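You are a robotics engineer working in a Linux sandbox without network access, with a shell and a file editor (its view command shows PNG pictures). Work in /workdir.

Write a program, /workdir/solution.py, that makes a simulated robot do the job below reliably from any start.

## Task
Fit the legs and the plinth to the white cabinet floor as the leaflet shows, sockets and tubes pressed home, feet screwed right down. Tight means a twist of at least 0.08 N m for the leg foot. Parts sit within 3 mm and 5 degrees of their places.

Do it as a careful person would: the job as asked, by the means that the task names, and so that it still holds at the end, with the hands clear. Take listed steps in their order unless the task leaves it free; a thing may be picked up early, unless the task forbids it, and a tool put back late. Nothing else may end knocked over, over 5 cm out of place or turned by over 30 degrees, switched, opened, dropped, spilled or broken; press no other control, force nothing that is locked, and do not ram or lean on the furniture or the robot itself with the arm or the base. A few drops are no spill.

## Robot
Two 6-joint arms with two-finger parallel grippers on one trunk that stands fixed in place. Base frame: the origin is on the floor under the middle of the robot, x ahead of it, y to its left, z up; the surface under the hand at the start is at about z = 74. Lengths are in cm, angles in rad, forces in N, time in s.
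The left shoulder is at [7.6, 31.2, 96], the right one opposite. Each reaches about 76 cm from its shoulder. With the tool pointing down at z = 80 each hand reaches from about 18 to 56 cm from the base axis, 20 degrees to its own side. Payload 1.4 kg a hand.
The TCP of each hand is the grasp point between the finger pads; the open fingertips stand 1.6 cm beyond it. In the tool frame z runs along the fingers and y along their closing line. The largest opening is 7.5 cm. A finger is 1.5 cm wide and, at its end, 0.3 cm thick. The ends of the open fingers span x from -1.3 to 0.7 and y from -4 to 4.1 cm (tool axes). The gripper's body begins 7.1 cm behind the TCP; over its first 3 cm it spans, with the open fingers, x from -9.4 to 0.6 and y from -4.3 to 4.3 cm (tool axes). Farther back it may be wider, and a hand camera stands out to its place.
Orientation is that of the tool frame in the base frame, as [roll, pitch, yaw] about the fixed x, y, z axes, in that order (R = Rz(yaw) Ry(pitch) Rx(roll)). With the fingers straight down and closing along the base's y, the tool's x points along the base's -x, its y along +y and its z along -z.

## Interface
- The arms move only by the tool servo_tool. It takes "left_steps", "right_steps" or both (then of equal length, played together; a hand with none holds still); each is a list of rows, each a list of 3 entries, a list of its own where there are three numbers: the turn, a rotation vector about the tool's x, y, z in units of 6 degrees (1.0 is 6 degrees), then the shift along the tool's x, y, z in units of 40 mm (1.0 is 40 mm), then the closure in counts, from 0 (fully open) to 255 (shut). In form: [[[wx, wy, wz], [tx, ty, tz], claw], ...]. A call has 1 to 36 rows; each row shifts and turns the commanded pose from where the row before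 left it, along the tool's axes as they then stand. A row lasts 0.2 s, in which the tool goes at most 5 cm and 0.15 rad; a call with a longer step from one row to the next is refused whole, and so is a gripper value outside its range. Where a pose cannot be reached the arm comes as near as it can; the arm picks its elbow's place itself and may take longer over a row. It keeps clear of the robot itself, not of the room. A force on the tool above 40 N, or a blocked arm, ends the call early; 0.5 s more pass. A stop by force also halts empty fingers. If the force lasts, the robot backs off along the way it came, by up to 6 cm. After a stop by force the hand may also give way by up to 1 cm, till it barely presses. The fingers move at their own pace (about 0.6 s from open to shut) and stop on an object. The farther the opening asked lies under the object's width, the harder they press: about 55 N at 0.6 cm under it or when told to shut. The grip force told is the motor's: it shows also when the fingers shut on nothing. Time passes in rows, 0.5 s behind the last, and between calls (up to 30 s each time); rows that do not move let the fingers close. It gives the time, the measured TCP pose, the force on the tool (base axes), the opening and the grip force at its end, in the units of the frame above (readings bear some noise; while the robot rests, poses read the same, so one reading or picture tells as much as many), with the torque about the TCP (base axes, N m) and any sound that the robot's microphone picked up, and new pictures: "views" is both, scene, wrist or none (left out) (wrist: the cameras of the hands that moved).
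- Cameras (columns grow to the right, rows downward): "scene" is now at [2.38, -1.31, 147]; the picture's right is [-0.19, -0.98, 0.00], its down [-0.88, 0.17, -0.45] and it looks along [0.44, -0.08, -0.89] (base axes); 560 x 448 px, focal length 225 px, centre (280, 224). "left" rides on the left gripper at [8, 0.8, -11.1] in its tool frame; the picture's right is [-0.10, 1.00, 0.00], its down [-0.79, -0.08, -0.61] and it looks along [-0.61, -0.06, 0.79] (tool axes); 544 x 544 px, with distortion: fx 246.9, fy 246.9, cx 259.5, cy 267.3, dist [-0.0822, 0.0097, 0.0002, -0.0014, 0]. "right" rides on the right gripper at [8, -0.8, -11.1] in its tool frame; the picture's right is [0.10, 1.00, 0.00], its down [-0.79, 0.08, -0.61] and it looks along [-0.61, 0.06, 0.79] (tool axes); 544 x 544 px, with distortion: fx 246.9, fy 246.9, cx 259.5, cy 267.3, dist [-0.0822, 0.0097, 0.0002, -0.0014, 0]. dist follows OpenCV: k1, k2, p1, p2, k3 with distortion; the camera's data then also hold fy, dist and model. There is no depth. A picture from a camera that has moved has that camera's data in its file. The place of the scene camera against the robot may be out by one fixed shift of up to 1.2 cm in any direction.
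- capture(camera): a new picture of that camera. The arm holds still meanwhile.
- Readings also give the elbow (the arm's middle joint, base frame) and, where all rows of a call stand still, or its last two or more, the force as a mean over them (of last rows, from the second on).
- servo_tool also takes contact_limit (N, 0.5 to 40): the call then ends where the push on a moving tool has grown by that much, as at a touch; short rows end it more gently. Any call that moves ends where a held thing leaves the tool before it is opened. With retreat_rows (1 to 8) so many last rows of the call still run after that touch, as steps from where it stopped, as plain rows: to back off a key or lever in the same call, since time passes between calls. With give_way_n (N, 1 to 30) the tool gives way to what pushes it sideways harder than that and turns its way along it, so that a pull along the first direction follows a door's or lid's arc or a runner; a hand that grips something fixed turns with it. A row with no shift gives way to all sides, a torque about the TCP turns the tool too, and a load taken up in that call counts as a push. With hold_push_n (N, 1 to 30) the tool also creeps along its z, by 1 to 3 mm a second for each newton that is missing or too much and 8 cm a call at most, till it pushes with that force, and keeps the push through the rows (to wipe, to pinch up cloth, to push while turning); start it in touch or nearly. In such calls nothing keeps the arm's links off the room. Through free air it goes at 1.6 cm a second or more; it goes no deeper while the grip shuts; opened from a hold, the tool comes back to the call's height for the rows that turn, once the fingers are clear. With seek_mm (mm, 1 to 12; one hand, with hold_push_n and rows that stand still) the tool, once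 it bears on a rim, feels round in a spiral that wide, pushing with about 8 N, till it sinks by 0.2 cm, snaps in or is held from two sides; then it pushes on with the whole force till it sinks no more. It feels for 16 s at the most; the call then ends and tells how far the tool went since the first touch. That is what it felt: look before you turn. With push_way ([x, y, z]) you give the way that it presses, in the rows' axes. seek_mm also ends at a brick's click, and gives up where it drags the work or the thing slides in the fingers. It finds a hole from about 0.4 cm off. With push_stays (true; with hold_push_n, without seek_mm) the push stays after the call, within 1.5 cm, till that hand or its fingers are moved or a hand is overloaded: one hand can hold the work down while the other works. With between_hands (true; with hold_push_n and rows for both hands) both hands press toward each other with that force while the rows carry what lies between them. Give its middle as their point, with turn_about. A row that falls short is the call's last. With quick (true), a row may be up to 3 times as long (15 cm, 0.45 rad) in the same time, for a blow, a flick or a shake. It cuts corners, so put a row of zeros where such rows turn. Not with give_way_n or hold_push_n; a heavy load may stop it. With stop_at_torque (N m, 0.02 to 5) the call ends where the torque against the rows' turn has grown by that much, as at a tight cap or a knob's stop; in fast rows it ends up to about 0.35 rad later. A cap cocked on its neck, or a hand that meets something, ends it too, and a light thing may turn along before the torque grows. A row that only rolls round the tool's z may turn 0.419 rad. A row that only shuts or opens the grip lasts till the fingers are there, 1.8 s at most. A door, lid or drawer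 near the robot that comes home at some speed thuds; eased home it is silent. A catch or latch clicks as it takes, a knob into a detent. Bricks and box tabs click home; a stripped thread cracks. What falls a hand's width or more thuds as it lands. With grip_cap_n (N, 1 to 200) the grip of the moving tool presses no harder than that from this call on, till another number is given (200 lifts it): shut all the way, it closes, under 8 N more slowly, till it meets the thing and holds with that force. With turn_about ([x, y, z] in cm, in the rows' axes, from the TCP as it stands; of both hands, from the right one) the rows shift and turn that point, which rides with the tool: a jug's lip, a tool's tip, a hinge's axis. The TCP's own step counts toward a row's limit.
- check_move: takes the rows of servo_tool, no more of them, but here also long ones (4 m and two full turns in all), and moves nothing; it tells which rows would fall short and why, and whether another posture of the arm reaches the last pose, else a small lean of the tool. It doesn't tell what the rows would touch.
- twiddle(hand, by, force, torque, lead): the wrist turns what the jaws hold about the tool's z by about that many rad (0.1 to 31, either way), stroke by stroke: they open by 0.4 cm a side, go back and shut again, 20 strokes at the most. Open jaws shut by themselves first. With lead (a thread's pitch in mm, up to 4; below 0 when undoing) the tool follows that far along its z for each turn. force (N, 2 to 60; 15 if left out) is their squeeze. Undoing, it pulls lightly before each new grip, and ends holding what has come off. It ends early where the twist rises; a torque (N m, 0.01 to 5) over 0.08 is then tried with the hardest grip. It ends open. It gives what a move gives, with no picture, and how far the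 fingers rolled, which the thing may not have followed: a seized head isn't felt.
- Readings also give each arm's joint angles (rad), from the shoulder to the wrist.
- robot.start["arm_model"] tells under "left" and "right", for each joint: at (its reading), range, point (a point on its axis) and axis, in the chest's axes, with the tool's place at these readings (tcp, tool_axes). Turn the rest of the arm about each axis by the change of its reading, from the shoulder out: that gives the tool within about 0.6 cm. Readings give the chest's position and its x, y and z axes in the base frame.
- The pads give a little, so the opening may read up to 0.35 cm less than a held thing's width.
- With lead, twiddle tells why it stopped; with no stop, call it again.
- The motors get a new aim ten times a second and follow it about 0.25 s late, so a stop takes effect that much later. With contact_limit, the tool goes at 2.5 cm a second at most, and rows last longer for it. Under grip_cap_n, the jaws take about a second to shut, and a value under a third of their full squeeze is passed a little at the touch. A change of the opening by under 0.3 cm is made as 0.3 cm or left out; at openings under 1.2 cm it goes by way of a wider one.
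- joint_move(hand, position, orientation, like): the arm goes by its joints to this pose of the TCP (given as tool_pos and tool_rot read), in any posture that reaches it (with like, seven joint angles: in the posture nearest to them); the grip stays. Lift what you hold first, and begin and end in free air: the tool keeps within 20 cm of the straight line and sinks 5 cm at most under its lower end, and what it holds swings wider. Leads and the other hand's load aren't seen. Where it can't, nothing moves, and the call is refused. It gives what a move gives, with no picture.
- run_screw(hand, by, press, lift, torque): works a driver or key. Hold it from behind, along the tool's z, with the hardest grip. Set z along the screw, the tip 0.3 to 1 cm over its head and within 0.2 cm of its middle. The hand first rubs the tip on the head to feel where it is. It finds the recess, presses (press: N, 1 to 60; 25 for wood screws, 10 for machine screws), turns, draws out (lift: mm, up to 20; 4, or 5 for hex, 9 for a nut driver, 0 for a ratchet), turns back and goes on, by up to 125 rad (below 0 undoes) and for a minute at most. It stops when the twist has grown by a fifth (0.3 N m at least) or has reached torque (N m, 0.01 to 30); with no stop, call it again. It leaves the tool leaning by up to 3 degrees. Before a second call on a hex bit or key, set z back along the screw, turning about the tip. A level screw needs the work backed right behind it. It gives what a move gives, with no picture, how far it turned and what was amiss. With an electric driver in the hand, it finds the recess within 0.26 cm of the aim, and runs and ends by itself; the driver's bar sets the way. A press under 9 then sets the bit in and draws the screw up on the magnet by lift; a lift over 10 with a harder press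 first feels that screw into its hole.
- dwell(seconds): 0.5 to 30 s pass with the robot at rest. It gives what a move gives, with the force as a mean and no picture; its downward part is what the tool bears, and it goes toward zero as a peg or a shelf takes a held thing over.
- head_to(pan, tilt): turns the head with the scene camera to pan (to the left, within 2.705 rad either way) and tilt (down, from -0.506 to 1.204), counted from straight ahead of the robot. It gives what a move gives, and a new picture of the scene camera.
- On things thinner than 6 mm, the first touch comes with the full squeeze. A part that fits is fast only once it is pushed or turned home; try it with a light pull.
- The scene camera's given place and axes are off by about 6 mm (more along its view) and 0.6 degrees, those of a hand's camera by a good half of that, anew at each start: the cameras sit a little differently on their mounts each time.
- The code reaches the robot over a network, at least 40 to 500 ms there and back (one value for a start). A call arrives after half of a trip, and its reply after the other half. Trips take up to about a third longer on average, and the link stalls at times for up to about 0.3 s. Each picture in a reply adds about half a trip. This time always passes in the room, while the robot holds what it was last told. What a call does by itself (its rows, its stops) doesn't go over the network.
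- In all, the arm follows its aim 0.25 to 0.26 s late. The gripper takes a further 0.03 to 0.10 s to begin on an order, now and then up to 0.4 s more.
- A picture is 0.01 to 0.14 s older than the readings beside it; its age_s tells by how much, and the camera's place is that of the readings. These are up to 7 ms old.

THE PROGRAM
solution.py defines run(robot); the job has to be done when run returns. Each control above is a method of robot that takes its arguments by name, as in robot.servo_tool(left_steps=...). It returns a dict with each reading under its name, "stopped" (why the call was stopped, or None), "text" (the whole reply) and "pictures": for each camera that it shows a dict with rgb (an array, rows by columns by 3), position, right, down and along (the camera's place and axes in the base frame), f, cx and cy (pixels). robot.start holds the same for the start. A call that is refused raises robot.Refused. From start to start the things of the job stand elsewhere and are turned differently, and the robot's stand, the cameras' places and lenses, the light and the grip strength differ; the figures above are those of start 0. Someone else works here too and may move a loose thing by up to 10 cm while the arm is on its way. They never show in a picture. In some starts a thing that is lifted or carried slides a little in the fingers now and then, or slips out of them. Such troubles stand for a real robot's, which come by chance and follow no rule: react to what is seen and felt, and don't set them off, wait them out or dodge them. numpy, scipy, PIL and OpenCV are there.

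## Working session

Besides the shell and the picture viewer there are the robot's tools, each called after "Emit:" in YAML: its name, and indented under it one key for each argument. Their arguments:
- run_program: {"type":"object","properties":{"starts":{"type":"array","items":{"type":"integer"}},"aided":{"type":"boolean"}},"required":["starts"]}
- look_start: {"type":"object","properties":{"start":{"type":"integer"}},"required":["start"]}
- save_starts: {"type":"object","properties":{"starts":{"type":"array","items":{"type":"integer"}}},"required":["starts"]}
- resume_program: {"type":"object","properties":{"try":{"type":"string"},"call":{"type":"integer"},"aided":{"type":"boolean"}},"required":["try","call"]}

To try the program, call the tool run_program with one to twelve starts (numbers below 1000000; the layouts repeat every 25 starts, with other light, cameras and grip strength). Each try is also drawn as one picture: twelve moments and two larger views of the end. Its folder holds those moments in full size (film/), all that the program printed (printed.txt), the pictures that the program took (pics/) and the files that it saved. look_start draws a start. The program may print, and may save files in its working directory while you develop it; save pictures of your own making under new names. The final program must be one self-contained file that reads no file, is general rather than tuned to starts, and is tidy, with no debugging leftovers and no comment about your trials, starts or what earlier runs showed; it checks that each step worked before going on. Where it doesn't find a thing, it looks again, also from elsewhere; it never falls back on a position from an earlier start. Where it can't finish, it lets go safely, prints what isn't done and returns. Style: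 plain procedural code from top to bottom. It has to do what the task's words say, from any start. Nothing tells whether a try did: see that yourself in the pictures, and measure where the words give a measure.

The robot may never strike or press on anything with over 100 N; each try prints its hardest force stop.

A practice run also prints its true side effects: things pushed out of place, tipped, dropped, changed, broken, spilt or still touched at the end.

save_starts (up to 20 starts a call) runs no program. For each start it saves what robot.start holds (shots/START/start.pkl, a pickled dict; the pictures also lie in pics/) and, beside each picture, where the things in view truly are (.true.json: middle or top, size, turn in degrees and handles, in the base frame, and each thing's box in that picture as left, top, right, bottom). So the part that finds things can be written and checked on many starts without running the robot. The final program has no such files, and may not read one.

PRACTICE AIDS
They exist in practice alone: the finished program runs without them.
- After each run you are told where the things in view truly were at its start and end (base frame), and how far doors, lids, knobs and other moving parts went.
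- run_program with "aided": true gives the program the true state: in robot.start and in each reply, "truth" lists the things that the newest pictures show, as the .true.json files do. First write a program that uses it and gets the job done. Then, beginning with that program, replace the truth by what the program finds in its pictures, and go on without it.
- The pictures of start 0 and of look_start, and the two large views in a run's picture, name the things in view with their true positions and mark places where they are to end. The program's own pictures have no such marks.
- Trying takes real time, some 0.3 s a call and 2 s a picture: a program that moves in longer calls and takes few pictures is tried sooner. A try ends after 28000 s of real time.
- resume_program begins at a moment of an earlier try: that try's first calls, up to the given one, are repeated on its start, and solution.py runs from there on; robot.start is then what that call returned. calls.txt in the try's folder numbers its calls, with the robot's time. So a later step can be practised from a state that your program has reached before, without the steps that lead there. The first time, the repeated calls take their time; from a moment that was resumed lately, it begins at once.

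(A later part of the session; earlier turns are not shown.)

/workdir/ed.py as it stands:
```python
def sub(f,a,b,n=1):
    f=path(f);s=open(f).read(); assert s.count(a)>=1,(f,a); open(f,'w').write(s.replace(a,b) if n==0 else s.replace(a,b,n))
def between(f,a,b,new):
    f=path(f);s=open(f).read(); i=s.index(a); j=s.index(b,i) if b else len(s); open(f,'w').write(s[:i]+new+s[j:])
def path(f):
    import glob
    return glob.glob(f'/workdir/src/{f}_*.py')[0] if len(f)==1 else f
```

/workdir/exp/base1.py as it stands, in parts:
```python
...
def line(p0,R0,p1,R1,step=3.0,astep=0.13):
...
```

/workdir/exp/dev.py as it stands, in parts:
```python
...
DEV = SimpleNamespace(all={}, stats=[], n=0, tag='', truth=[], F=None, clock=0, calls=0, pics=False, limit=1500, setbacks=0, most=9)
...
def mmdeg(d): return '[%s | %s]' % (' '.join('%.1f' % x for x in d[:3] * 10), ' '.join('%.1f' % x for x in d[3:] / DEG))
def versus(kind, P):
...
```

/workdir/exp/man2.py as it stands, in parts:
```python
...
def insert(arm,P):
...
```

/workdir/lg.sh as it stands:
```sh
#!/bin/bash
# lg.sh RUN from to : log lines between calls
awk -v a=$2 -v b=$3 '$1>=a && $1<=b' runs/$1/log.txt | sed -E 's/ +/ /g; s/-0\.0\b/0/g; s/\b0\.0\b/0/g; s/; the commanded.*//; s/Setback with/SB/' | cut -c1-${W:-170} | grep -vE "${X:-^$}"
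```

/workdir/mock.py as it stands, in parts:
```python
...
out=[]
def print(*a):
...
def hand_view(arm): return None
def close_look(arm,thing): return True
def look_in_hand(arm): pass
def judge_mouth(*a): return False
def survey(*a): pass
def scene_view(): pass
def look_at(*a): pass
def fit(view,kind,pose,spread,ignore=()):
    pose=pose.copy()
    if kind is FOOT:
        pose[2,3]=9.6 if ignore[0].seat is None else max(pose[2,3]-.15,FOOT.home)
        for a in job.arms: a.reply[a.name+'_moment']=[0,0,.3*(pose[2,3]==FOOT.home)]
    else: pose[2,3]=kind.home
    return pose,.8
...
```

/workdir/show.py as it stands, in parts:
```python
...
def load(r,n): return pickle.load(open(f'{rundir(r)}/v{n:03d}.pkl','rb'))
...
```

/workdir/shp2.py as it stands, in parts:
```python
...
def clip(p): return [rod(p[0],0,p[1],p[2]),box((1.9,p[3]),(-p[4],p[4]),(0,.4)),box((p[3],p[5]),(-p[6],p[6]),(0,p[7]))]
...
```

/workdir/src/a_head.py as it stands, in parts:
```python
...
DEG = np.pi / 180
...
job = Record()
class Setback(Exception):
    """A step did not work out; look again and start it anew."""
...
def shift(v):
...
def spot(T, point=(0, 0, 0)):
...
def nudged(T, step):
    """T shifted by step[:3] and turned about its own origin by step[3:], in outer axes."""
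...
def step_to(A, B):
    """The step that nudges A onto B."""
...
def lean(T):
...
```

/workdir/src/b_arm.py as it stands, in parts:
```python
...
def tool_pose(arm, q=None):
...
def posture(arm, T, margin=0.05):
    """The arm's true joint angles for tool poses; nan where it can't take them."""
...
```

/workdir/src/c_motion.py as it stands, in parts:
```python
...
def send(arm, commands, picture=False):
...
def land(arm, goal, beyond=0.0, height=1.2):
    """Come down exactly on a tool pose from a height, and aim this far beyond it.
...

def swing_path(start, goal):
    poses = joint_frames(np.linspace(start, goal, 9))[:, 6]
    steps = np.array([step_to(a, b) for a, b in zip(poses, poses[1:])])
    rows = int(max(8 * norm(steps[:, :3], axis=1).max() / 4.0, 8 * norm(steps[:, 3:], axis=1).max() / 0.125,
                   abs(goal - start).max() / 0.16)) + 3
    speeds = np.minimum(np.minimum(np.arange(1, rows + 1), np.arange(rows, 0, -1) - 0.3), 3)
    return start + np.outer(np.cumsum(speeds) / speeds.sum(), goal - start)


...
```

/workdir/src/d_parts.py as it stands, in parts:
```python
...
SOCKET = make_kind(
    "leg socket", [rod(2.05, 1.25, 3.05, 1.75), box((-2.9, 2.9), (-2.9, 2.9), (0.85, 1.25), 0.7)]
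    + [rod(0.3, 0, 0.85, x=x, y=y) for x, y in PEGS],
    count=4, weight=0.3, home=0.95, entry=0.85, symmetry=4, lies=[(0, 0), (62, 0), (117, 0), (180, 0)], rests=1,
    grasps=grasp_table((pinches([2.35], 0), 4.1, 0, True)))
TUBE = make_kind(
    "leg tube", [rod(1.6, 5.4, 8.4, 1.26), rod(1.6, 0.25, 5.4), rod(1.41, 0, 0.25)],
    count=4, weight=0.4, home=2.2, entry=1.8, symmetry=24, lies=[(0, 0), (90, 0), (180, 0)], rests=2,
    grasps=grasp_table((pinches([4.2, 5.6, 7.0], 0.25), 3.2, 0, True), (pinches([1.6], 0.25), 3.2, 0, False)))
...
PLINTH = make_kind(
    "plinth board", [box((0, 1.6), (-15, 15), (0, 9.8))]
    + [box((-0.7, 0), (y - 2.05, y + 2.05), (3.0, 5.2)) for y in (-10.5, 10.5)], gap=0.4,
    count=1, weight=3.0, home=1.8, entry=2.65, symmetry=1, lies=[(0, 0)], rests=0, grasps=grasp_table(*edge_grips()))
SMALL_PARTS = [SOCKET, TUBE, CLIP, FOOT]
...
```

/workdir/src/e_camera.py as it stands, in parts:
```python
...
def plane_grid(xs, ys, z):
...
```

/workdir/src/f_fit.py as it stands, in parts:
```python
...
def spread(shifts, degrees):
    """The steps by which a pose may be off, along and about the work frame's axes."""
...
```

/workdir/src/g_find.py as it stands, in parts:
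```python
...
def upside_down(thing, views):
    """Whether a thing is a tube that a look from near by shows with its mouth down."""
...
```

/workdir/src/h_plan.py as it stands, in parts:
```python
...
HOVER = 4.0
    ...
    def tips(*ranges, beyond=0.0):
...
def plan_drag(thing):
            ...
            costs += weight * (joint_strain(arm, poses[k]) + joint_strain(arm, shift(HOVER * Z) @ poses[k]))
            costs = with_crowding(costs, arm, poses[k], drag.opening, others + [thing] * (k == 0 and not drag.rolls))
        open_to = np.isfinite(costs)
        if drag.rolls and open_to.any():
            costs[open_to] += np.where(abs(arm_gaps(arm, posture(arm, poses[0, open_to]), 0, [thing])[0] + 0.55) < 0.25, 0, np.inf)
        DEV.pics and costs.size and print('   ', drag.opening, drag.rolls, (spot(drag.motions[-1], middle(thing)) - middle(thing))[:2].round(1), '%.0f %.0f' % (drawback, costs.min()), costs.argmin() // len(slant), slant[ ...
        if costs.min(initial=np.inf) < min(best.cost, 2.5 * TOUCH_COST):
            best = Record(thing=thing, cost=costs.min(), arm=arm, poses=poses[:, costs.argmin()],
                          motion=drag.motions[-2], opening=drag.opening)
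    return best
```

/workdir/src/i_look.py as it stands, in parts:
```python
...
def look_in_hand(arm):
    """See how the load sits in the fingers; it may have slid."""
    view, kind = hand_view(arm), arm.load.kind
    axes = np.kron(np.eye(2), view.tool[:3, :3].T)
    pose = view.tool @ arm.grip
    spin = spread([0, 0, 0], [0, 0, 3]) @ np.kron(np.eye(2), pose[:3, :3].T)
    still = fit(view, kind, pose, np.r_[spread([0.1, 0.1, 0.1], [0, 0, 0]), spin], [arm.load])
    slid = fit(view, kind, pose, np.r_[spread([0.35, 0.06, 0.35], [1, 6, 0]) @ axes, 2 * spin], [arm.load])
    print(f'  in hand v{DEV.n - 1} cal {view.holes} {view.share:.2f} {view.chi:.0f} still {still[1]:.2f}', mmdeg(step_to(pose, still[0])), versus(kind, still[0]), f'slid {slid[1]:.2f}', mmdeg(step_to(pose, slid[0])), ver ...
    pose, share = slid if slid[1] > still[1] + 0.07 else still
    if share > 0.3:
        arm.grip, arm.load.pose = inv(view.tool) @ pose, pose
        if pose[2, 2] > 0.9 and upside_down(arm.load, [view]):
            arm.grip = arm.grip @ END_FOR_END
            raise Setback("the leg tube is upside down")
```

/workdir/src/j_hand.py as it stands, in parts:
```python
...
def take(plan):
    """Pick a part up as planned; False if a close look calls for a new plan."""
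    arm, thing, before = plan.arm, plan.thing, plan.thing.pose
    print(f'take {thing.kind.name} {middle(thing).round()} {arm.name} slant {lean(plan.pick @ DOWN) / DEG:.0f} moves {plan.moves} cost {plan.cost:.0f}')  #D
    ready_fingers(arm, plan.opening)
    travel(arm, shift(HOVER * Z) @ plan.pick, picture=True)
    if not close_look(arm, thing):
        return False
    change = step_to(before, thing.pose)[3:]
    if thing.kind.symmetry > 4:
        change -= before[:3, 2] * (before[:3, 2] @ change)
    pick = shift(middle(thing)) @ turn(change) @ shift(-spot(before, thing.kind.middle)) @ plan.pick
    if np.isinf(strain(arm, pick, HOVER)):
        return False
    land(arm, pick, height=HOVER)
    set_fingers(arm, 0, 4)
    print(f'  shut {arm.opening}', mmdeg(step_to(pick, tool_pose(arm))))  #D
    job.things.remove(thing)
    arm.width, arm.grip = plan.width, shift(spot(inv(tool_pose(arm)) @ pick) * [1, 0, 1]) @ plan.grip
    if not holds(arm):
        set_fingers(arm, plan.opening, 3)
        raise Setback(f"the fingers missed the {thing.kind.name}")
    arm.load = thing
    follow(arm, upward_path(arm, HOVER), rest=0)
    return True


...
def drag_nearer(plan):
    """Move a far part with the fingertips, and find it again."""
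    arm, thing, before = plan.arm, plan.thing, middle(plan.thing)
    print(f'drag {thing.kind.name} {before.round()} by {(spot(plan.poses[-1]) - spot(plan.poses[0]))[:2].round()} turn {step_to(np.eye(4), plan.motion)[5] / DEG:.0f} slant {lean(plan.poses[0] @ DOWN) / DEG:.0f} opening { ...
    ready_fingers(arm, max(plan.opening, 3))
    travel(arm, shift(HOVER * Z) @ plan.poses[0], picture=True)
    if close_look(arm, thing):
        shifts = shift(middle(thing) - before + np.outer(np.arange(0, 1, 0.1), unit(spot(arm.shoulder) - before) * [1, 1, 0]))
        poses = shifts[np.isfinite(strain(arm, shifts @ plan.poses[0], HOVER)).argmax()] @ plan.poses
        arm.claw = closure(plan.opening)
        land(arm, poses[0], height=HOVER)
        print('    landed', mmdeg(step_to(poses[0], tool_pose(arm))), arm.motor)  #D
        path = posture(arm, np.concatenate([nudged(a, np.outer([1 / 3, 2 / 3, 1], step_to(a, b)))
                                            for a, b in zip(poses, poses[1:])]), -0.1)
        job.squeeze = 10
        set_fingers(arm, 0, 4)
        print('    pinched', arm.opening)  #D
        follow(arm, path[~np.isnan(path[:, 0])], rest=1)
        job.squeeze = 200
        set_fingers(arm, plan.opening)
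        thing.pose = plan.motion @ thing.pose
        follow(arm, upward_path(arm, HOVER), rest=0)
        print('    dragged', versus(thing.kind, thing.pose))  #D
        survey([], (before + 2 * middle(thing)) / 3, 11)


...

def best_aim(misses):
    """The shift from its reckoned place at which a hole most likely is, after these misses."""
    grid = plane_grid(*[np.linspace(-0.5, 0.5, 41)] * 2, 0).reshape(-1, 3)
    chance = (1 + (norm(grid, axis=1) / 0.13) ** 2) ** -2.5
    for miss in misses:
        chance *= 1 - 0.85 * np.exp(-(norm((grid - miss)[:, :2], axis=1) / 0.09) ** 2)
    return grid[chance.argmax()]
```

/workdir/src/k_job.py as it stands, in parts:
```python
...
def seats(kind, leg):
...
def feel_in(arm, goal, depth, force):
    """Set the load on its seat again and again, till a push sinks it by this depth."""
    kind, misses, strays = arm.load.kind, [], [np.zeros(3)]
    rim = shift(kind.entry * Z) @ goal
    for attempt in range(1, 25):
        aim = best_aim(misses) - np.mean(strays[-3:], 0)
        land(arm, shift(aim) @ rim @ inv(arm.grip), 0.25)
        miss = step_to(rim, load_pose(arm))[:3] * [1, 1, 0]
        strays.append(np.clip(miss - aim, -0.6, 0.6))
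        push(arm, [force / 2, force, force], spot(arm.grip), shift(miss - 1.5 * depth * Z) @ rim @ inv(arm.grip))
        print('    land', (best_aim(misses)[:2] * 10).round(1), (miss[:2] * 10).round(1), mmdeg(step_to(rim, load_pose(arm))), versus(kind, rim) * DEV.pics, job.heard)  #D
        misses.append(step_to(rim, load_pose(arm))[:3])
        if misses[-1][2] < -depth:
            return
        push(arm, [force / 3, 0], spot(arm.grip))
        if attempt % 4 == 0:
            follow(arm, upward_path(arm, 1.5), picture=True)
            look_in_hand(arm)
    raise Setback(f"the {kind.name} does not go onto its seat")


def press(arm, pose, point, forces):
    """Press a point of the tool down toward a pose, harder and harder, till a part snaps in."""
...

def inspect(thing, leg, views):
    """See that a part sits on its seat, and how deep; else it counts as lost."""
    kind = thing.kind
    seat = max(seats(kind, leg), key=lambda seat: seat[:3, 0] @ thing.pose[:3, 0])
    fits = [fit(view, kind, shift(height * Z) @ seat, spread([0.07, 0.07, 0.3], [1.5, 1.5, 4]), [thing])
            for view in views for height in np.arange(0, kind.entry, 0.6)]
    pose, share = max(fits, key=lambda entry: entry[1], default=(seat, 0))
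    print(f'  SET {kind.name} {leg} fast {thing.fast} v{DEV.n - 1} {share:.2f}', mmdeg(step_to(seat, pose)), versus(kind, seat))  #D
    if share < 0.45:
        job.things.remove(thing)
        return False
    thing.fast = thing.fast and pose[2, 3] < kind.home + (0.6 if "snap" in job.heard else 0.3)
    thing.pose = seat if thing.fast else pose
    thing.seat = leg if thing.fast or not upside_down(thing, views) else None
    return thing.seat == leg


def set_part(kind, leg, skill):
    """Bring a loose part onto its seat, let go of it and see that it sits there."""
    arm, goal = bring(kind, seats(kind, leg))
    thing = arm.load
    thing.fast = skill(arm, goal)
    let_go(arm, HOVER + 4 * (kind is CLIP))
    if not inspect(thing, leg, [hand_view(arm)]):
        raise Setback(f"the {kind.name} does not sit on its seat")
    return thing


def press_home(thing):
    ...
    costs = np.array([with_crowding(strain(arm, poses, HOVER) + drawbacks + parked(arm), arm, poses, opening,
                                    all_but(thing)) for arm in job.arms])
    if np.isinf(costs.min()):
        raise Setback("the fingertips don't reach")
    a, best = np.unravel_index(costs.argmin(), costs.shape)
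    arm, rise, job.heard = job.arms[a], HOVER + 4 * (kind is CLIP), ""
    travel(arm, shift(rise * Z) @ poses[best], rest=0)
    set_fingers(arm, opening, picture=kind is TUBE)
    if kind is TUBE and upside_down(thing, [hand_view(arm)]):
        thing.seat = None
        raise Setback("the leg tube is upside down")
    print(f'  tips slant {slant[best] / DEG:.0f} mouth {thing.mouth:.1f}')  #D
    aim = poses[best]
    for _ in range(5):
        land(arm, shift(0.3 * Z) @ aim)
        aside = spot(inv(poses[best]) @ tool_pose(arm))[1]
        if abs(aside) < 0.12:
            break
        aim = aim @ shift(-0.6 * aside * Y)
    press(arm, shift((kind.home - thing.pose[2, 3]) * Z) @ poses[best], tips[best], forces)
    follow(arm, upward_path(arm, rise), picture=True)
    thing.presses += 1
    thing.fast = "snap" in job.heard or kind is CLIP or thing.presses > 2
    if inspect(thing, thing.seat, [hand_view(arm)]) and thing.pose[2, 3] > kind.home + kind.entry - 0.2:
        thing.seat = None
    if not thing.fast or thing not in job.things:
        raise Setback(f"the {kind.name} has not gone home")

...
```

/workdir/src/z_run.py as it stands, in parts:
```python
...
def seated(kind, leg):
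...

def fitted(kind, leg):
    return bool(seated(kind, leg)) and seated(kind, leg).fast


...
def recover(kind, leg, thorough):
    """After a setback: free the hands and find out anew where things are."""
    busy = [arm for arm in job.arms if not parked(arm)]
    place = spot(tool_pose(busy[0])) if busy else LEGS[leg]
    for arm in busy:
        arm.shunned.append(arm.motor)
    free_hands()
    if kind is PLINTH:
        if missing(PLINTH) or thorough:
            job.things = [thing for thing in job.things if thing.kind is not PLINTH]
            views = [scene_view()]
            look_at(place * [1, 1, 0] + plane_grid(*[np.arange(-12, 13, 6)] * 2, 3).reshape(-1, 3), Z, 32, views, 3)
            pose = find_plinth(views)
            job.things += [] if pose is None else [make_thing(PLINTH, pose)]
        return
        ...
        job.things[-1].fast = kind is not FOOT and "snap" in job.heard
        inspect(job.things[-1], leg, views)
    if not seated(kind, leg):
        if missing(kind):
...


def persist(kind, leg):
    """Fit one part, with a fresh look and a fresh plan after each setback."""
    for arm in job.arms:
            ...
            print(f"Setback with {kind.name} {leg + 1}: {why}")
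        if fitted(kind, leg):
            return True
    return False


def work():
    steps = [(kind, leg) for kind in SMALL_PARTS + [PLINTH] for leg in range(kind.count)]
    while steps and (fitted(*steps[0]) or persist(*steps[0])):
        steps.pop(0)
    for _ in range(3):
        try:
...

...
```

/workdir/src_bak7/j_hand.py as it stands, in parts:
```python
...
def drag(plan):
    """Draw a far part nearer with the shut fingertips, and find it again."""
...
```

```bash
cd /workdir && cat > /tmp/p.py <<'E'
import sys;sys.path.insert(0,'/workdir')
from ed import *
between('i','def look_in_hand','    if share > 0.3:','''def look_in_hand(arm):
    """See how the load sits in the fingers: about as it was taken, slid down a little, or otherwise."""
    view, kind = hand_view(arm), arm.load.kind
    pose = view.tool @ arm.grip
    tool_axes, own_axes = (np.kron(np.eye(2), T[:3, :3].T) for T in (view.tool, pose))
    snug, slack = (np.r_[spread(shifts, turns) @ tool_axes, spread([0, 0, 0.02 * kind.height], [0, 0, spin]) @ own_axes]
                   for shifts, turns, spin in [([0.09, 0.06, 0.09], [0.7, 0.5, 0.7], 3), ([0.35, 0.06, 0.35], [2, 6, 2], 6)])
    fits = [fit(view, kind, shift(-sunk * Z) @ pose, steps, [arm.load]) for sunk, steps in [(0, snug), (0.5, 1.3 * snug), (0, slack)]]
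    print(f'  in hand v{DEV.n - 1} cal {view.holes} {view.share:.2f} {view.chi:.0f}', *('%.2f' % f[1] for f in fits), *((mmdeg(step_to(pose, f[0])), versus(kind, f[0])) for f in [fits[np.argmax(np.array([f[1] for f in fits]) - [0, 0.06, 0.18])]]))  #D
    pose, share = fits[np.argmax(np.array([share for _, share in fits]) - [0, 0.06, 0.18])]
''')
sub('c','''def swing_path(''','''def close_in(arm, goal):
    """Make up for what a landing fell short by, as it does far out."""
    for _ in range(2):
        if norm(spot(goal) - spot(tool_pose(arm))) > 0.3:
            print('    short', mmdeg(step_to(goal, tool_pose(arm))))  #D
            send(arm, [arm.command + 0.8 * (posture(arm, goal, 0) - arm.q)] * 2)


def swing_path(''')
sub('j','''    land(arm, pick, height=HOVER)
''','''    land(arm, pick, height=HOVER)
    close_in(arm, pick)
''')
sub('j','''        land(arm, poses[0], height=HOVER)
''','''        land(arm, poses[0], height=HOVER)
        if not plan.rolls:
            close_in(arm, poses[0])
''')
sub('h','motion=drag.motions[-2], opening=drag.opening)','motion=drag.motions[-2], opening=drag.opening, rolls=drag.rolls)')
sub('j','''    arm.width, arm.grip = plan.width, shift(spot(inv(tool_pose(arm)) @ pick) * [1, 0, 1]) @ plan.grip
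''','''    arm.width = plan.width
    arm.grip = arm.first_grip = nudged(np.eye(4), step_to(np.eye(4), inv(tool_pose(arm)) @ pick) * [1, 0, 1, 0, 1, 0]) @ plan.grip
''')
between('j','def best_aim',None,'''def best_aim(misses, stretch):
    """The shift from its reckoned place at which a hole most likely is, after these misses."""
    grid = plane_grid(*[np.linspace(-0.5, 0.5, 41)] * 2, 0).reshape(-1, 3)
    chance = (1 + (norm(grid, axis=1) / 0.13) ** 2) ** -2.5
    for miss in misses:
        chance *= 1 - 0.85 * np.exp(-(norm((grid - np.linalg.solve(stretch, miss))[:, :2], axis=1) / 0.09) ** 2)
    return stretch @ grid[chance.argmax()]


''')
sub('k','''    """Set the load on its seat again and again, till a push sinks it by this depth."""
''','''    """Set the load on its seat again and again, till a push sinks it by this depth.

    The place of a tube's lower end is least certain across the fingers' closing line.
    """
''')
sub('k','''    rim = shift(kind.entry * Z) @ goal
''','''    rim, across = shift(kind.entry * Z) @ goal, np.cross(tool_pose(arm)[:3, 1], Z)
    stretch = np.eye(3) + (kind is TUBE) * (0.3 * np.eye(3) + np.outer(across, across))
''')
sub('k','best_aim(misses)','best_aim(misses, stretch)',0)
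sub('k','''        strays.append(np.clip(miss - aim, -0.6, 0.6))
''','''        if norm(miss - aim) > 1.5:
            raise Setback(f"something is in the way of the {kind.name}")
        strays.append(np.clip(miss - aim, -0.6, 0.6))
''')
sub('k','''            look_in_hand(arm)
''','''            arm.grip = arm.first_grip
            look_in_hand(arm)
''')
between('k','def inspect','def set_part','''def inspect(thing, leg, views):
    """See that a part sits on its seat, and how deep. If it is askew or upside down it counts as loose, else as lost."""
    kind = thing.kind
    seat = max(seats(kind, leg), key=lambda seat: seat[:3, 0] @ thing.pose[:3, 0])
    plays = [(0.07, 1.5)] + [(0.15, 6)] * (kind is TUBE and not thing.fast)
    fits = [fit(view, kind, shift(height * Z) @ seat, spread([aside, aside, 0.3], [tilt, tilt, 4]), [thing])
            for view, height, (aside, tilt) in product(views, np.arange(0, kind.entry, 0.6), plays)]
    pose, share = max(fits, key=lambda entry: entry[1] - 0.015 * lean(entry[0]) / DEG, default=(seat, 0))
    print(f'  SET {kind.name} {leg} fast {thing.fast} v{DEV.n - 1} {share:.2f}', mmdeg(step_to(seat, pose)), versus(kind, seat))  #D
    if share < 0.45:
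        job.things.remove(thing)
        return False
    thing.fast = thing.fast and pose[2, 3] < kind.home + (0.6 if "snap" in job.heard else 0.3)
    thing.pose = seat if thing.fast else pose
    askew = kind is TUBE and lean(pose) > 5 * DEG
    thing.seat = leg if thing.fast or not (upside_down(thing, views) or askew) else None
    return thing.seat == leg


''')
sub('k','''    if kind is TUBE and upside_down(thing, [hand_view(arm)]):
        thing.seat = None
        raise Setback("the leg tube is upside down")
    print(f'  tips slant {slant[best] / DEG:.0f} mouth {thing.mouth:.1f}')  #D
    aim = poses[best]
''','''    aim, home = poses[best], shift((kind.home - thing.pose[2, 3]) * Z) @ poses[best]
    if kind is TUBE and not inspect(thing, thing.seat, [hand_view(arm)]):
        raise Setback("the leg tube does not sit right")
    print(f'  tips slant {slant[best] / DEG:.0f} mouth {thing.mouth:.1f}')  #D
''')
sub('k','press(arm, shift((kind.home - thing.pose[2, 3]) * Z) @ poses[best], tips[best], forces)','press(arm, home, tips[best], forces)')
sub('z','''def fitted(kind, leg):
    return bool(seated(kind, leg)) and seated(kind, leg).fast
''','''def steps_left():
    return [(kind, leg) for kind in SMALL_PARTS + [PLINTH] for leg in range(kind.count)
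            if not (seated(kind, leg) and seated(kind, leg).fast)]
''')
sub('z','''        inspect(job.things[-1], leg, views)
''','''        below = seated(SOCKET if kind is TUBE else TUBE, leg)
        if not inspect(job.things[-1], leg, views) and below and "pop" in job.heard and not inspect(below, leg, views):
            raise Setback(f"the {below.kind.name} has come off")
''')
sub('z','''    """Fit one part, with a fresh look and a fresh plan after each setback."""''','''    """Work at one step, with a fresh look and a fresh plan after each setback, till another one is due."""''')
sub('z','''        if fitted(kind, leg):
''','''        if steps_left()[:1] != [(kind, leg)]:
''')
sub('z','''    steps = [(kind, leg) for kind in SMALL_PARTS + [PLINTH] for leg in range(kind.count)]
    while steps and (fitted(*steps[0]) or persist(*steps[0])):
        steps.pop(0)
''','''    for _ in range(len(steps_left()) + 6):
        if not steps_left() or not persist(*steps_left()[0]):
            break
    steps = steps_left()
''')
E
python3 /tmp/p.py; grep -n "fitted(" src/*.py mock.py; grep -n "class Record" -A6 src/a_head.py; W=170 ./lg.sh 032_start5 690 775 | tail -32; echo; W=170 ./lg.sh 032_start19 1095 1165 | tail -22;echo; W=170 ./lg.sh 032_start8 528 545
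```

```text
21:class Record(SimpleNamespace):
22-    """Named values; a record equals only itself."""
23-    __eq__, __ne__, __hash__ = object.__eq__, object.__ne__, object.__hash__
24-
25-
26-job = Record()
27-
 736 2154 see v137 0.55 [0.5 1.8 -0.1 | -0.1 0.2 0.2] seat [-115.2 1.3 113.4 | -0.8 -0.9 0.4] <0 0.9 -0.6 y-90 t1/1>
 737 2159 bear [ 9.75 0. 13.3 ] [2.6 2.6 0.9 | 0.2 -0.8 0.1] [1.56, 1.58] [3.2, -4.8]
 737 2159 see v139 0.54 [-1.9 -2.3 -2.1 | 0.8 1.0 -0.5] seat [12.7 0.3 113.7 | 1.0 0.1 -0.3] <0.8 0.4 -0.3 y-90 t1/1>
 738 2163 bear [9.75 0. 6.85] [-1.1 -0.1 0.7 | 0.4 -0.1 -0.5] [1.56, 1.54] [1.1, -7.1]
 738 2163 see v141 0.48 [0 -0.1 -1.1 | 0.4 0.2 0.2] seat [10.9 -0.1 50.1 | 0.8 -1.9 -0.3] <0.3 1.1 -0.8 y-90 t2/2>
 739 2166 bear [9.25 0. 5.65] [0.7 -0.7 -0.2 | -0.3 -0.2 0.1] [1.56, 1.54] [0.9, -7.3]
 740 2168 bear [8.15 0. 5.45] [4.6 -2.1 1.1 | -0.1 -1.4 0.3] [1.54, 1.54] [2.8, -4.4]
 741 2171 bear [8.15 0. 3.15] [4.6 0.9 3.1 | 0.2 -1.4 0.2] [1.54, 1.54] [1.5, -5.1]
 741 2171 see v143 0.66 [-0.7 -1.3 1.5 | -0.2 0.4 0] seat [-0.1 -0.3 18.1 | 0 -2.9 0.2] <0.4 -0.3 0.3 y-90 t3/3>
 742 2173 bear [8.55 0. 2.6 ] [0.2 0.8 -1.2 | 0 -0.3 -0.1] [1.54, 1.52] [5.0, -1.2]
 743 2176 bear [8.55 0. 1.2 ] [1.5 -1.9 5.9 | 0.1 -0.8 0.1] [1.54, 1.52] [7.4, -2.7]
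 743 2176 see v145 0.56 [0.9 -0.4 -0.3 | 0 -1.3 0] seat [2.5 -2.3 -0.4 | 0.1 -2.1 0.1] <-0.3 -0.3 -0.3 y-90 t1/2>
 744 2180 bear [8.55 0.18 2.6 ] [0.1 0.8 -0.8 | 0 -0.3 -0.1] [1.54, 1.52] [4.7, -2.5]
 745 2182 bear [8.55 0.18 1.2 ] [1.1 -1.1 6.3 | 0.2 -0.6 0.1] [1.52, 1.52] [5.3, -3.8]
 745 2182 see v147 0.52 [-0.1 0.7 -0.7 | 0 -0.3 -0.1] seat [1.0 1.5 -0.4 | 0.2 -0.9 0] <0.2 0.3 -0.3 y-90 t0/1>
 746 2184 bear [8.55 0.06 2.6 ] [-0.3 0 -1.3 | -0.1 -0.2 -0.2] [1.52, 1.5] [4.0, -0.7]
 747 2186 bear [8.55 0.06 1.2 ] [0 -0.8 5.0 | 0.2 -0.6 -0.3] [1.52, 1.5] [6.2, -1.8]
 747 2186 see v149 0.45 [0.5 -1.4 0.6 | -0.1 -0.4 0.2] seat [0.5 -1.5 -0.3 | 0.1 -1.0 -0.1] <-0.3 -0.6 -0.3 y-90 t0/1>
 748 2189 bear [8.55 0.19 2.6 ] [-0.2 -0.5 -1.1 | -0.3 -0.2 0.1] [1.52, 1.5] [1.6, -3.9]
 749 2191 bear [8.55 0.19 1.2 ] [1.8 -0.2 5.7 | 0 -0.6 0.1] [1.52, 1.5] [6.0, -3.5]
 749 2191 see v151 0.54 [-0.3 1.0 0.1 | 0.1 0.1 -0.1] seat [1.4 2.7 -0.2 | 0.1 -0.5 0] <0 -0.4 -0.1 y-90 t0/1>
 752 2197 see v153 0.55 [-0.5 0.2 -0.6 | 0 0.6 -0.1] seat [0.9 2.8 -0.7 | 0.1 0.1 -0.1] <0 -0.2 -0.8 y-90 t0/0>
 752 2197 SB plinth board 1: the plinth does not hang in its place
 756 2204 fork left 10 60 1.9 cost 3.4
 758 2209 fork right 12 50 1.5 cost 3.7
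 762 2216 see v155 0.60 [0.4 0.2 0.5 | 0.1 -0.5 0.1] seat [1.3 3.1 -0.3 | 0.1 -0.5 -0.1] <-0.1 -0.1 -0.3 y-90 t0/0>
 767 2230 see v157 0.54 [-0.8 0.8 0.6 | 0.1 0.2 0.1] seat [0.5 3.9 0.3 | 0.3 -0.3 0.1] <0.2 0.7 0.3 y-90 t0/0>
 768 2233 bear [8.55 0. 2.6 ] [-1.3 -0.8 -1.6 | 0.3 -0.1 0] [1.76, 1.76] [3.8, -3.2]
 769 2236 bear [8.55 0. 1.2 ] [0 -0.1 5.1 | 0.4 -0.5 -0.3] [1.76, 1.78] [3.8, -2.5]
 769 2236 see v159 0.46 [0.6 -1.1 0.7 | -0.3 -0.5 0] seat [0.6 -1.2 -0.2 | 0.1 -1.1 -0.2] <-0.3 -0.3 -0.1 y-90 t0/1>
 772 2242 see v161 0.57 [0.3 1.1 -0.3 | -0.1 0.7 0] seat [1.0 -0.1 -0.5 | 0.1 -0.3 -0.2] <0.7 0.8 -0.4 y-90 t0/0>
 774 2255 All parts are fitted.

1112 3099 see v232 0.45 [-1.0 0.9 -0.2 | 0.5 0.6 -0.1] seat [12.0 8.1 112.1 | 1.4 0.7 -1.3] <-1.4 0.8 -5.0 y-91 t1/2>
1113 3104 bear [9.75 0. 6.85] [3.2 2.6 5.8 | 1.6 -1.3 -1.4] [1.74, 2.39] [6.4, -5.3]
1113 3104 see v234 0.66 [0.1 1.0 0.6 | -0.3 -0.1 -0.2] seat [15.3 3.6 56.9 | 1.3 -3.4 -1.7] <1.3 0.3 0.1 y-92 t4/4>
1114 3106 bear [9.25 0. 5.65] [2.7 -1.2 0.2 | 0.4 -0.8 -0.4] [1.74, 2.36] [5.6, 3.3]
1115 3109 bear [8.15 0. 5.45] [5.3 2.2 0.7 | 1.4 -1.3 -0.7] [1.77, 2.33] [2.3, -11.7]
1116 3111 bear [8.15 0. 3.15] [6.5 0.8 6.3 | 1.0 -2.0 -0.5] [1.74, 2.33] [5.2, -1.8]
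1116 3111 see v236 0.51 [0.1 0.6 0 | 0.3 0 -0.2] seat [2.6 1.3 19.8 | 1.3 -4.0 -0.8] <1.2 0.2 0 y-91 t5/4>
1117 3114 bear [8.55 0. 5.65] [0.3 0.5 -2.2 | -0.2 -0.3 0] [1.74, 2.29] [-0.3, 0.1]
1120 3119 SB plinth board 1: a pose is out of reach
1124 3126 fork left 12 70 1.5 cost 5.3
1126 3131 fork right 25 70 1.5 cost 7.6
1130 3138 see v238 0.35 [-1.2 0.3 -4.9 | -1.4 2.9 0.2] seat [-0.9 0.9 31.4 | -1.6 0.5 0.2] <0.5 1.2 31.3 y-90 t0/2>
1130 3138 SB plinth board 1: the plinth is not where it should be
1144 3184 fork left 12 70 1.5 cost 7.1
1146 3189 fork right 25 70 1.5 cost 8.6
1150 3198 see v243 0.44 [-3.1 1.1 -0.3 | 0 0.5 -0.4] seat [-1.1 -0.9 -0.3 | 0 0.5 -0.4] <0.3 -2.0 -0.4 y-90 t0/0>
1156 3215 see v245 0.58 [0 2.1 0.4 | 0 -0.2 0.3] seat [-1.1 1.3 0 | 0.1 0.3 -0.1] <0.1 0.2 0 y-90 t0/0>
1157 3218 bear [8.55 0. 2.6 ] [-0.8 -0.2 -2.3 | 0.2 -0.4 0.2] [1.86, 2.17] [1.7, -1.1]
1158 3220 bear [8.55 0. 1.2 ] [-0.3 0.7 5.4 | 0.1 -0.2 0] [1.83, 2.17] [7.4, 1.5]
1158 3220 see v247 0.56 [-0.9 0.2 0.7 | 0.1 1.3 -0.1] seat [-1.2 1.0 0.1 | 0.2 1.1 -0.1] <0.7 -0.2 0 y-90 t0/1>
1161 3227 see v249 0.51 [1.2 -1.0 -0.2 | -0.2 -1.0 -0.2] seat [0 0 0 | 0 0 -0.3] <1.0 -1.1 -0.1 y-90 t0/0>
1163 3240 All parts are fitted.

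 531 1622 v100 shut [2.3 0.4 -0.2 | 4.73 8.8 end [0.4 0.4 -2.5 | -0.2 -0.4 2.1] 4.68 0.39 50 z 8.45 0.75 <-0.3 0.8 -0.5 y83 t0/0>
 532 1624 take leg foot [-12. -38. 2.] right slant 47 moves 2 cost 99
 534 1633 close v101 0.73 cover 0.15 cal 0 0.00 0 [-0.4 -0.6 0 | -1.4 -0.8 0.4] <-0.4 0.7 0.2 y-25 t58/56>
 536 1639 STOP 13 stopped in row 12 (right hand): the force on the tool passed its limit at 46 N (the readings are from after the stop)
 537 1640 SB leg foot 4: a move was stopped in row 12 (right hand): the force on the tool passed its limit at 46 N (the readings are from after the stop)
 539 1645 take leg foot [-12. -38. 2.] right slant 36 moves 2 cost 99
 541 1652 close v102 0.74 cover 0.63 cal 0 0.00 0 [1.4 -1.1 0 | 0.6 0.2 -0.5] <0.9 -0.6 0.1 y-25 t58/57>
 544 1659 shut 4.63 [-5.8 -1.7 6.2 | -1.0 1.8 0.3]
```

```bash
cd /workdir && cat src/l_plinth.py
```

```text
# ---------------------------------------------------------------- the plinth
# One hand can't hold the plinth upright as far out as its place. So it is first stood between
# the legs; there each hand pinches one end, askew.

PLINTH_SEAT = shift([8.55, 0, PLINTH.home])
PLINTH_STANDS = shift([[x, 0, FLOOR_TOP] for x in (-3, -2, -1)])
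SLOTS = np.array([[0, 10.5, 4], [0, -10.5, 4]])
ENDS = np.array([[0, 15, 4], [0, -15, 4]])
LEG_HEIGHT = FOOT.home + FOOT.height - FLOOR_TOP


def clip_yaw(clip):
    """Look from both sides how far a clip is turned on its tube."""
    poses, views = seats(CLIP, clip.seat) @ turn(Z, np.arange(0, 360, 3) * DEG), []
    for _ in range(3):
        sides = np.array([-Y, Y]) @ clip.pose[:3, :3].T
        look_at(spot(clip.pose, [3.2, 0, 2.5]) + 1.6 * sides, unit(sides + 1.3 * Z), 14, views, 2)
        signs = [np.maximum(sign, 0.3 * sign) for sign in (part_signs(view, [clip]) for view in views)]
        edges = [(edge_maps(view, *cells(view, middle(clip))[::-1].astype(int)), view.unexplained) for view in views]
        best = best_match(views, signs, CLIP, poses, CELL, edges)
        print(f'  clip {clip.seat} v{DEV.n - 1} {len(views)} yaw {np.arctan2(best.pose[1, 0], best.pose[0, 0]) / DEG:.0f} merit {best.merit:.1f}', versus(CLIP, best.pose))  #D
        if best.merit > 10:
            break
    pose = max(poses, key=lambda pose: pose[:3, 0] @ best.pose[:3, 0])
    fits = [fit(view, CLIP, pose, spread([0.05] * 3, [0, 0, 6]), [clip]) for view in views] + [(pose, 0.1)]
    tab = sum(share ** 4 * pose[:3, 0] for pose, share in fits)
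    yaw = np.arctan2(tab[1], tab[0])
    clip.pose = seats(CLIP, clip.seat)[0] @ turn(Z, yaw)
    print(f'  fine yaw {yaw / DEG:.0f}')  #D
    return yaw


def plan_nudge(clip, yaw):
    """The arm, and the poses of its shut fingers, that push a clip's tab round toward the plinth's side."""
    side, tube = np.sign(yaw), shift(LEGS[clip.seat])
    goal = make_thing(CLIP, clip.pose @ turn(Z, -side * min(abs(yaw), 50 * DEG)))
    tips = spot(tube @ turn(Z, yaw + side * np.linspace(55 * DEG, 15 * DEG - min(abs(yaw), 50 * DEG), 40)), [3.2, 0, 6.4])
    heading, slant, roll = (a.ravel() * DEG for a in np.meshgrid(range(-120, 121, 10), range(0, 76, 5), range(0, 360, 15)))
    hands = turn(Z, heading) @ turn(Y, -slant) @ turn(Z, roll) @ DOWN @ shift([0.1, 0, -1.45])
    best = Record(cost=np.inf)
    for arm in job.arms:
        costs = sum(joint_strain(arm, shift(tip) @ hands) for tip in (tips[0] + HOVER * Z, tips[0], tips[-1]))
        costs = with_crowding(costs + slant ** 2 + parked(arm), arm, shift(tips[0]) @ hands, 0, job.things + job.bench)
        for tip in tips[[15, 30]]:
            costs = with_crowding(costs, arm, shift(tip) @ hands, 0, all_but(clip))
        if costs.min() < best.cost:
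            best = Record(cost=costs.min(), arm=arm, poses=shift(tips) @ hands[costs.argmin()])
    if np.isinf(best.cost):
        raise Setback("the fingertips don't reach the clip's tab")
    gaps = arm_gaps(best.arm, posture(best.arm, best.poses, -0.1), 0, [goal])[0]
    print(f'  nudge {best.arm.name} cost {best.cost:.1f} z', best.poses[0][:3, 2], 'y', best.poses[0][:3, 1], np.argmax(gaps <= max(gaps.min(), 0)))  #D
    return best.arm, best.poses[:1 + np.argmax(gaps <= max(gaps.min(), 0))]


def square_clip(clip):
    """A clip is free to turn on its tube; see that its tab faces the plinth's place."""
    for _ in range(8):
        yaw = clip_yaw(clip)
        if abs(yaw) < 10 * DEG:
            return
        arm, poses = plan_nudge(clip, yaw)
        ready_fingers(arm, 0)
        travel(arm, shift(HOVER * Z) @ poses[0], rest=0)
        land(arm, poses[0], height=HOVER)
        follow(arm, posture(arm, poses[::-2][::-1], -0.1))
        follow(arm, posture(arm, poses[:-13:-4], -0.1), rest=0)
        follow(arm, upward_path(arm, HOVER), rest=0)
    raise Setback("a plinth clip does not face the plinth's side")


def plan_pinch(arm, plinth):
    """Choose how a hand takes its end of the plinth: as squarely and as deep as its reach allows."""
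    heading, slant, bite = (a.ravel() for a in np.meshgrid(np.arange(0, 46, 2.5) * DEG, np.arange(40, 76, 5) * DEG, [1.1, 1.5, 1.9]))
    depth = (PLINTH.high[0] * np.sin(heading) + bite) / np.cos(heading)
    widths = PLINTH.high[0] * np.cos(heading) + depth * np.sin(heading)
    grasps = (shift(np.outer(arm.side * (15 - depth), Y) + 6.5 * Z) @ turn(Z, arm.side * (heading - 90 * DEG))
              @ shift(np.outer(arm.side * widths / 2, Y)) @ turn(Y, -slant) @ DOWN @ shift([0.85, 0, -1.6]))
    places = np.array([plinth.pose, PLINTH_SEAT, shift(X) @ PLINTH_SEAT, PLINTH_STANDS[-1]])
    costs = strain(arm, places[:, None] @ grasps, LEG_HEIGHT + 1.5).mean(0) + (heading / (20 * DEG)) ** 2 + 3 / bite ** 2
    for place in places[:2]:
        costs = with_crowding(costs, arm, place @ grasps, widths + 0.8, all_but(plinth))
    if np.isinf(costs.min()):
        raise Setback(f"the {arm.name} hand can't reach the end of the plinth")
    print(f'  fork {arm.name} {heading[costs.argmin()] / DEG:.0f} {slant[costs.argmin()] / DEG:.0f} {bite[costs.argmin()]} cost {costs.min():.1f}')  #D
    arm.grip, arm.width = inv(grasps[costs.argmin()]), widths[costs.argmin()]


def joined(poses):
    """The plinth's pose from two, each of which is right at one end."""
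    left, right = map(spot, poses, ENDS)
    along = unit(left - right)
    front = unit(np.cross(along, sum(poses)[:3, 2]))
    return frame(front, along, np.cross(front, along), (left + right) / 2) @ shift(-ENDS.mean(0))


def end_signs(view, pose, shifts):
    """How well the plinth's near end fits the picture and the cabinet floor, for each of these shifts.

    Its lower and upper edge are the first that are met from its middle outward, but the lower
    one does not show against the side of the cabinet floor, which is of the same board.
    """
    end, eye, signs = 15 * view.arm.side, spot(inv(pose), spot(view.pose)), []
    for height, outward in [(0, -1), (PLINTH.height, 1)]:
        ladder = np.arange(-2.6, 3, 0.04)
        rungs = plane_grid(height + outward * ladder, np.linspace(0.4, 1.2, 9), end)[..., [1, 2, 0]]
        colours = np.log(sample(view.smooth, project(view, apply(pose, rungs))).mean(1) + 15)
        colours += colours - colours.mean(1, keepdims=True)
        steps = norm(colours[4:] - colours[:-4], axis=1)
        first = steps / (steps + 0.05 + np.maximum.accumulate(np.r_[np.full(7, 0.1), steps[:-7]]))
        corners = shifts @ pose[:3, :3] + [0.8, end, height]
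        seen_at = eye[2] + (corners[..., 2] - eye[2]) * (end - eye[1]) / (corners[..., 1] - eye[1])
        signs.append(np.interp(outward * (seen_at - height), ladder[2:-2], first))
    lower = spot(pose, [0.8, end, 0]) + shifts
    gap = lower[..., 2] - FLOOR_TOP
    merged = (abs(MAP[0, 0, 1] + CELL * cells(view, lower)[..., 0]) > FLOOR_HALF[1] - 0.15) & (gap < 0.15)
    return np.maximum(signs[0], 0.45 * merged) + signs[1] + np.interp(gap, [-0.4, -0.05, 0.05, 0.2], [-1, 0.15, 0.15, 0])


def place_plinth(plinth, views):
    """The plinth's pose by a view of each end, and the least share of its edges that were found."""
    shifts = plane_grid(np.arange(-1.5, 1.51, 0.05), np.arange(-2, 2.01, 0.04), 0)[..., [2, 0, 1]]
    poses = [fit(view, PLINTH, plinth.pose, spread([0.3, 0.3, 0.3], [0, 2, 0]), [plinth])[0] for view in views]
    for _ in range(2):
        poses = [shift((spot(plinth.pose, end) - spot(pose, end)) * [0, 1, 1]) @ pose for pose, end in zip(poses, ENDS)]
        signs = [end_signs(view, pose, shifts) - abs(shifts) @ [0, 0.15, 0.15] for view, pose in zip(views, poses)]
        along = sum(sign.max(1) for sign in signs).argmax()
        pose = joined([shift(shifts[along, sign[along].argmax()]) @ pose for pose, sign in zip(poses, signs)])
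        poses, shares = zip(*(fit(view, PLINTH, pose, spread([0.25, 0.1, 0.05], [0, 2, 0.5]), [plinth]) for view in views))
    return joined(poses), min(shares)


def see_plinth(plinth):
    """Set the plinth's pose by what each hand's camera shows of its own end."""
    pose, share = place_plinth(plinth, [hand_view(arm) for arm in job.arms])
    print(f'    see v{DEV.n - 1} {share:.2f}', mmdeg(step_to(plinth.pose, pose)), 'seat', mmdeg(step_to(PLINTH_SEAT, pose)), versus(PLINTH, pose))  #D
    if share < 0.35:
        job.things.remove(plinth)
        raise Setback("the plinth is not where it should be")
    plinth.pose = pose


def regrip(plinth):
    """See how the plinth sits in both hands."""
    see_plinth(plinth)
    for arm in job.arms:
        arm.grip = inv(tool_pose(arm)) @ plinth.pose


def both_hold():
    return min(arm.opening for arm in job.arms) > 1


def bear(plinth, pose, rows, **options):
    """Carry the plinth in both hands straight to a pose."""
    poses = nudged(plinth.pose, np.outer(eased(rows), step_to(plinth.pose, pose)))
    paths = {arm: posture(arm, poses @ inv(arm.grip), -0.1) for arm in job.arms}
    if any(np.isnan(path).any() for path in paths.values()):
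        raise Setback("a pose is out of reach")
    follow_together(paths, **options)
    if not both_hold():
        job.things.remove(plinth)
        raise Setback("the plinth slipped from the hands")
    plinth.pose = joined([load_pose(arm) for arm in job.arms])
    plinth_note(plinth, pose)  #D
    if options.get("picture"):
        regrip(plinth)


def off_seat(plinth):
    return apply(plinth.pose, SLOTS) - apply(PLINTH_SEAT, SLOTS)


def hooked(plinth):
    return np.all((off_seat(plinth) > -1.2) & (off_seat(plinth) < [0.4, 1.2, PLINTH.entry - 0.5]))


def lift_over(plinth, goal, **options):
    """Carry the plinth up and over the legs, till it is above a goal."""
    for pose in (plinth.pose, goal):
        bear(plinth, shift((FLOOR_TOP + LEG_HEIGHT + 1.5 - pose[2, 3]) * Z) @ pose, 16, **options)


def hook_on(plinth):
    """Draw the plinth's back against the tabs and let its slots down on them."""
    lift_over(plinth, shift(1.2 * X) @ PLINTH_SEAT, picture=True)
    for aside, pull in [(0, 0.4), (0, 0.7), (0.25, 0.55), (-0.25, 0.55), (0, 1.0)]:
        entry = shift([0, aside, PLINTH.entry]) @ PLINTH_SEAT @ turn(Y, -2 * DEG)
        bear(plinth, shift([1.2, 0, 2.4]) @ entry, 12, picture=True)
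        bear(plinth, shift([0.7, 0, 1.2]) @ entry, 4)
        bear(plinth, shift([-pull, 0, 1.0]) @ entry, 5, rest=1)
        bear(plinth, shift([-pull, 0, -1.3]) @ entry, 8, rest=1, picture=True)
        if hooked(plinth):
            return
        bear(plinth, shift(1.2 * Z) @ entry, 6, rest=1)
    raise Setback("the plinth's slots do not go onto the tabs")


def let_down(plinth):
    """Lower the hooked plinth onto the cabinet floor, midway in the play of its slots."""
    aside = 0
    for _ in range(4):
        bear(plinth, shift([0, aside, 0.8]) @ PLINTH_SEAT, 4, rest=1)
        bear(plinth, shift([0, aside, -0.6]) @ PLINTH_SEAT, 6, rest=1, picture=True)
        if abs(plinth.pose[1, 3]) < 0.12 and off_seat(plinth)[:, 2].max() < 0.2:
            break
        aside -= 0.8 * plinth.pose[1, 3]


def pinch(plinth):
    """Take the plinth by both ends."""
    for arm in sorted(job.arms, key=parked):
        plan_pinch(arm, plinth)
        ready_fingers(arm, arm.width + 1.5)
        take_up_command(arm)
        follow(arm, route(arm, posture(arm, shift(1.3 * HOVER * Z) @ plinth.pose @ inv(arm.grip), 0)))
    see_plinth(plinth)
    for arm in job.arms:
        land(arm, plinth.pose @ inv(arm.grip), height=HOVER)
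    job.squeeze = 20
    for arm in job.arms:
        arm.claw = closure(0)
    play({arm: [arm.command] * 5 for arm in job.arms}, picture=True)
    regrip(plinth)
    for arm in job.arms:
        arm.thrust = PLINTH.weight / 2 * Z - 4 * arm.side * Y


def release_both():
    for arm in job.arms:
        arm.thrust = 0
    play({arm: [arm.motor] * 2 for arm in job.arms})
    for arm in job.arms:
        arm.claw = closure(arm.opening + 0.8)
    play({arm: [arm.command] * 3 for arm in job.arms})
    job.squeeze = 200
    follow_together({arm: upward_path(arm, 1.3 * HOVER) for arm in job.arms}, picture=True)


def hang_plinth(plinth):
    """Hang the plinth on the clips; if that fails, stand it between the legs again."""
    pinch(plinth)
    try:
        if not hooked(plinth):
            hook_on(plinth)
        let_down(plinth)
    except Setback:
        if both_hold():
            lift_over(plinth, PLINTH_STANDS[-1])
            bear(plinth, shift(-0.3 * Z) @ PLINTH_STANDS[-1], 16)
        raise
    finally:
        release_both()
    see_plinth(plinth)
    if np.any(abs(off_seat(plinth)) > [0.35, 0.25, 0.3]):
        raise Setback("the plinth does not hang in its place")
    plinth.seat, plinth.fast = 0, True


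def fit_plinth():
    if not any(abs(middle(plinth)[:2]).max() < 12 for plinth in loose(PLINTH)):
        put_down(*bring(PLINTH, PLINTH_STANDS))
    plinth = loose(PLINTH)[0]
    if middle(plinth)[0] < LEGS[0, 0]:
        for leg in range(CLIP.count):
            square_clip(seated(CLIP, leg))
    hang_plinth(plinth)
```

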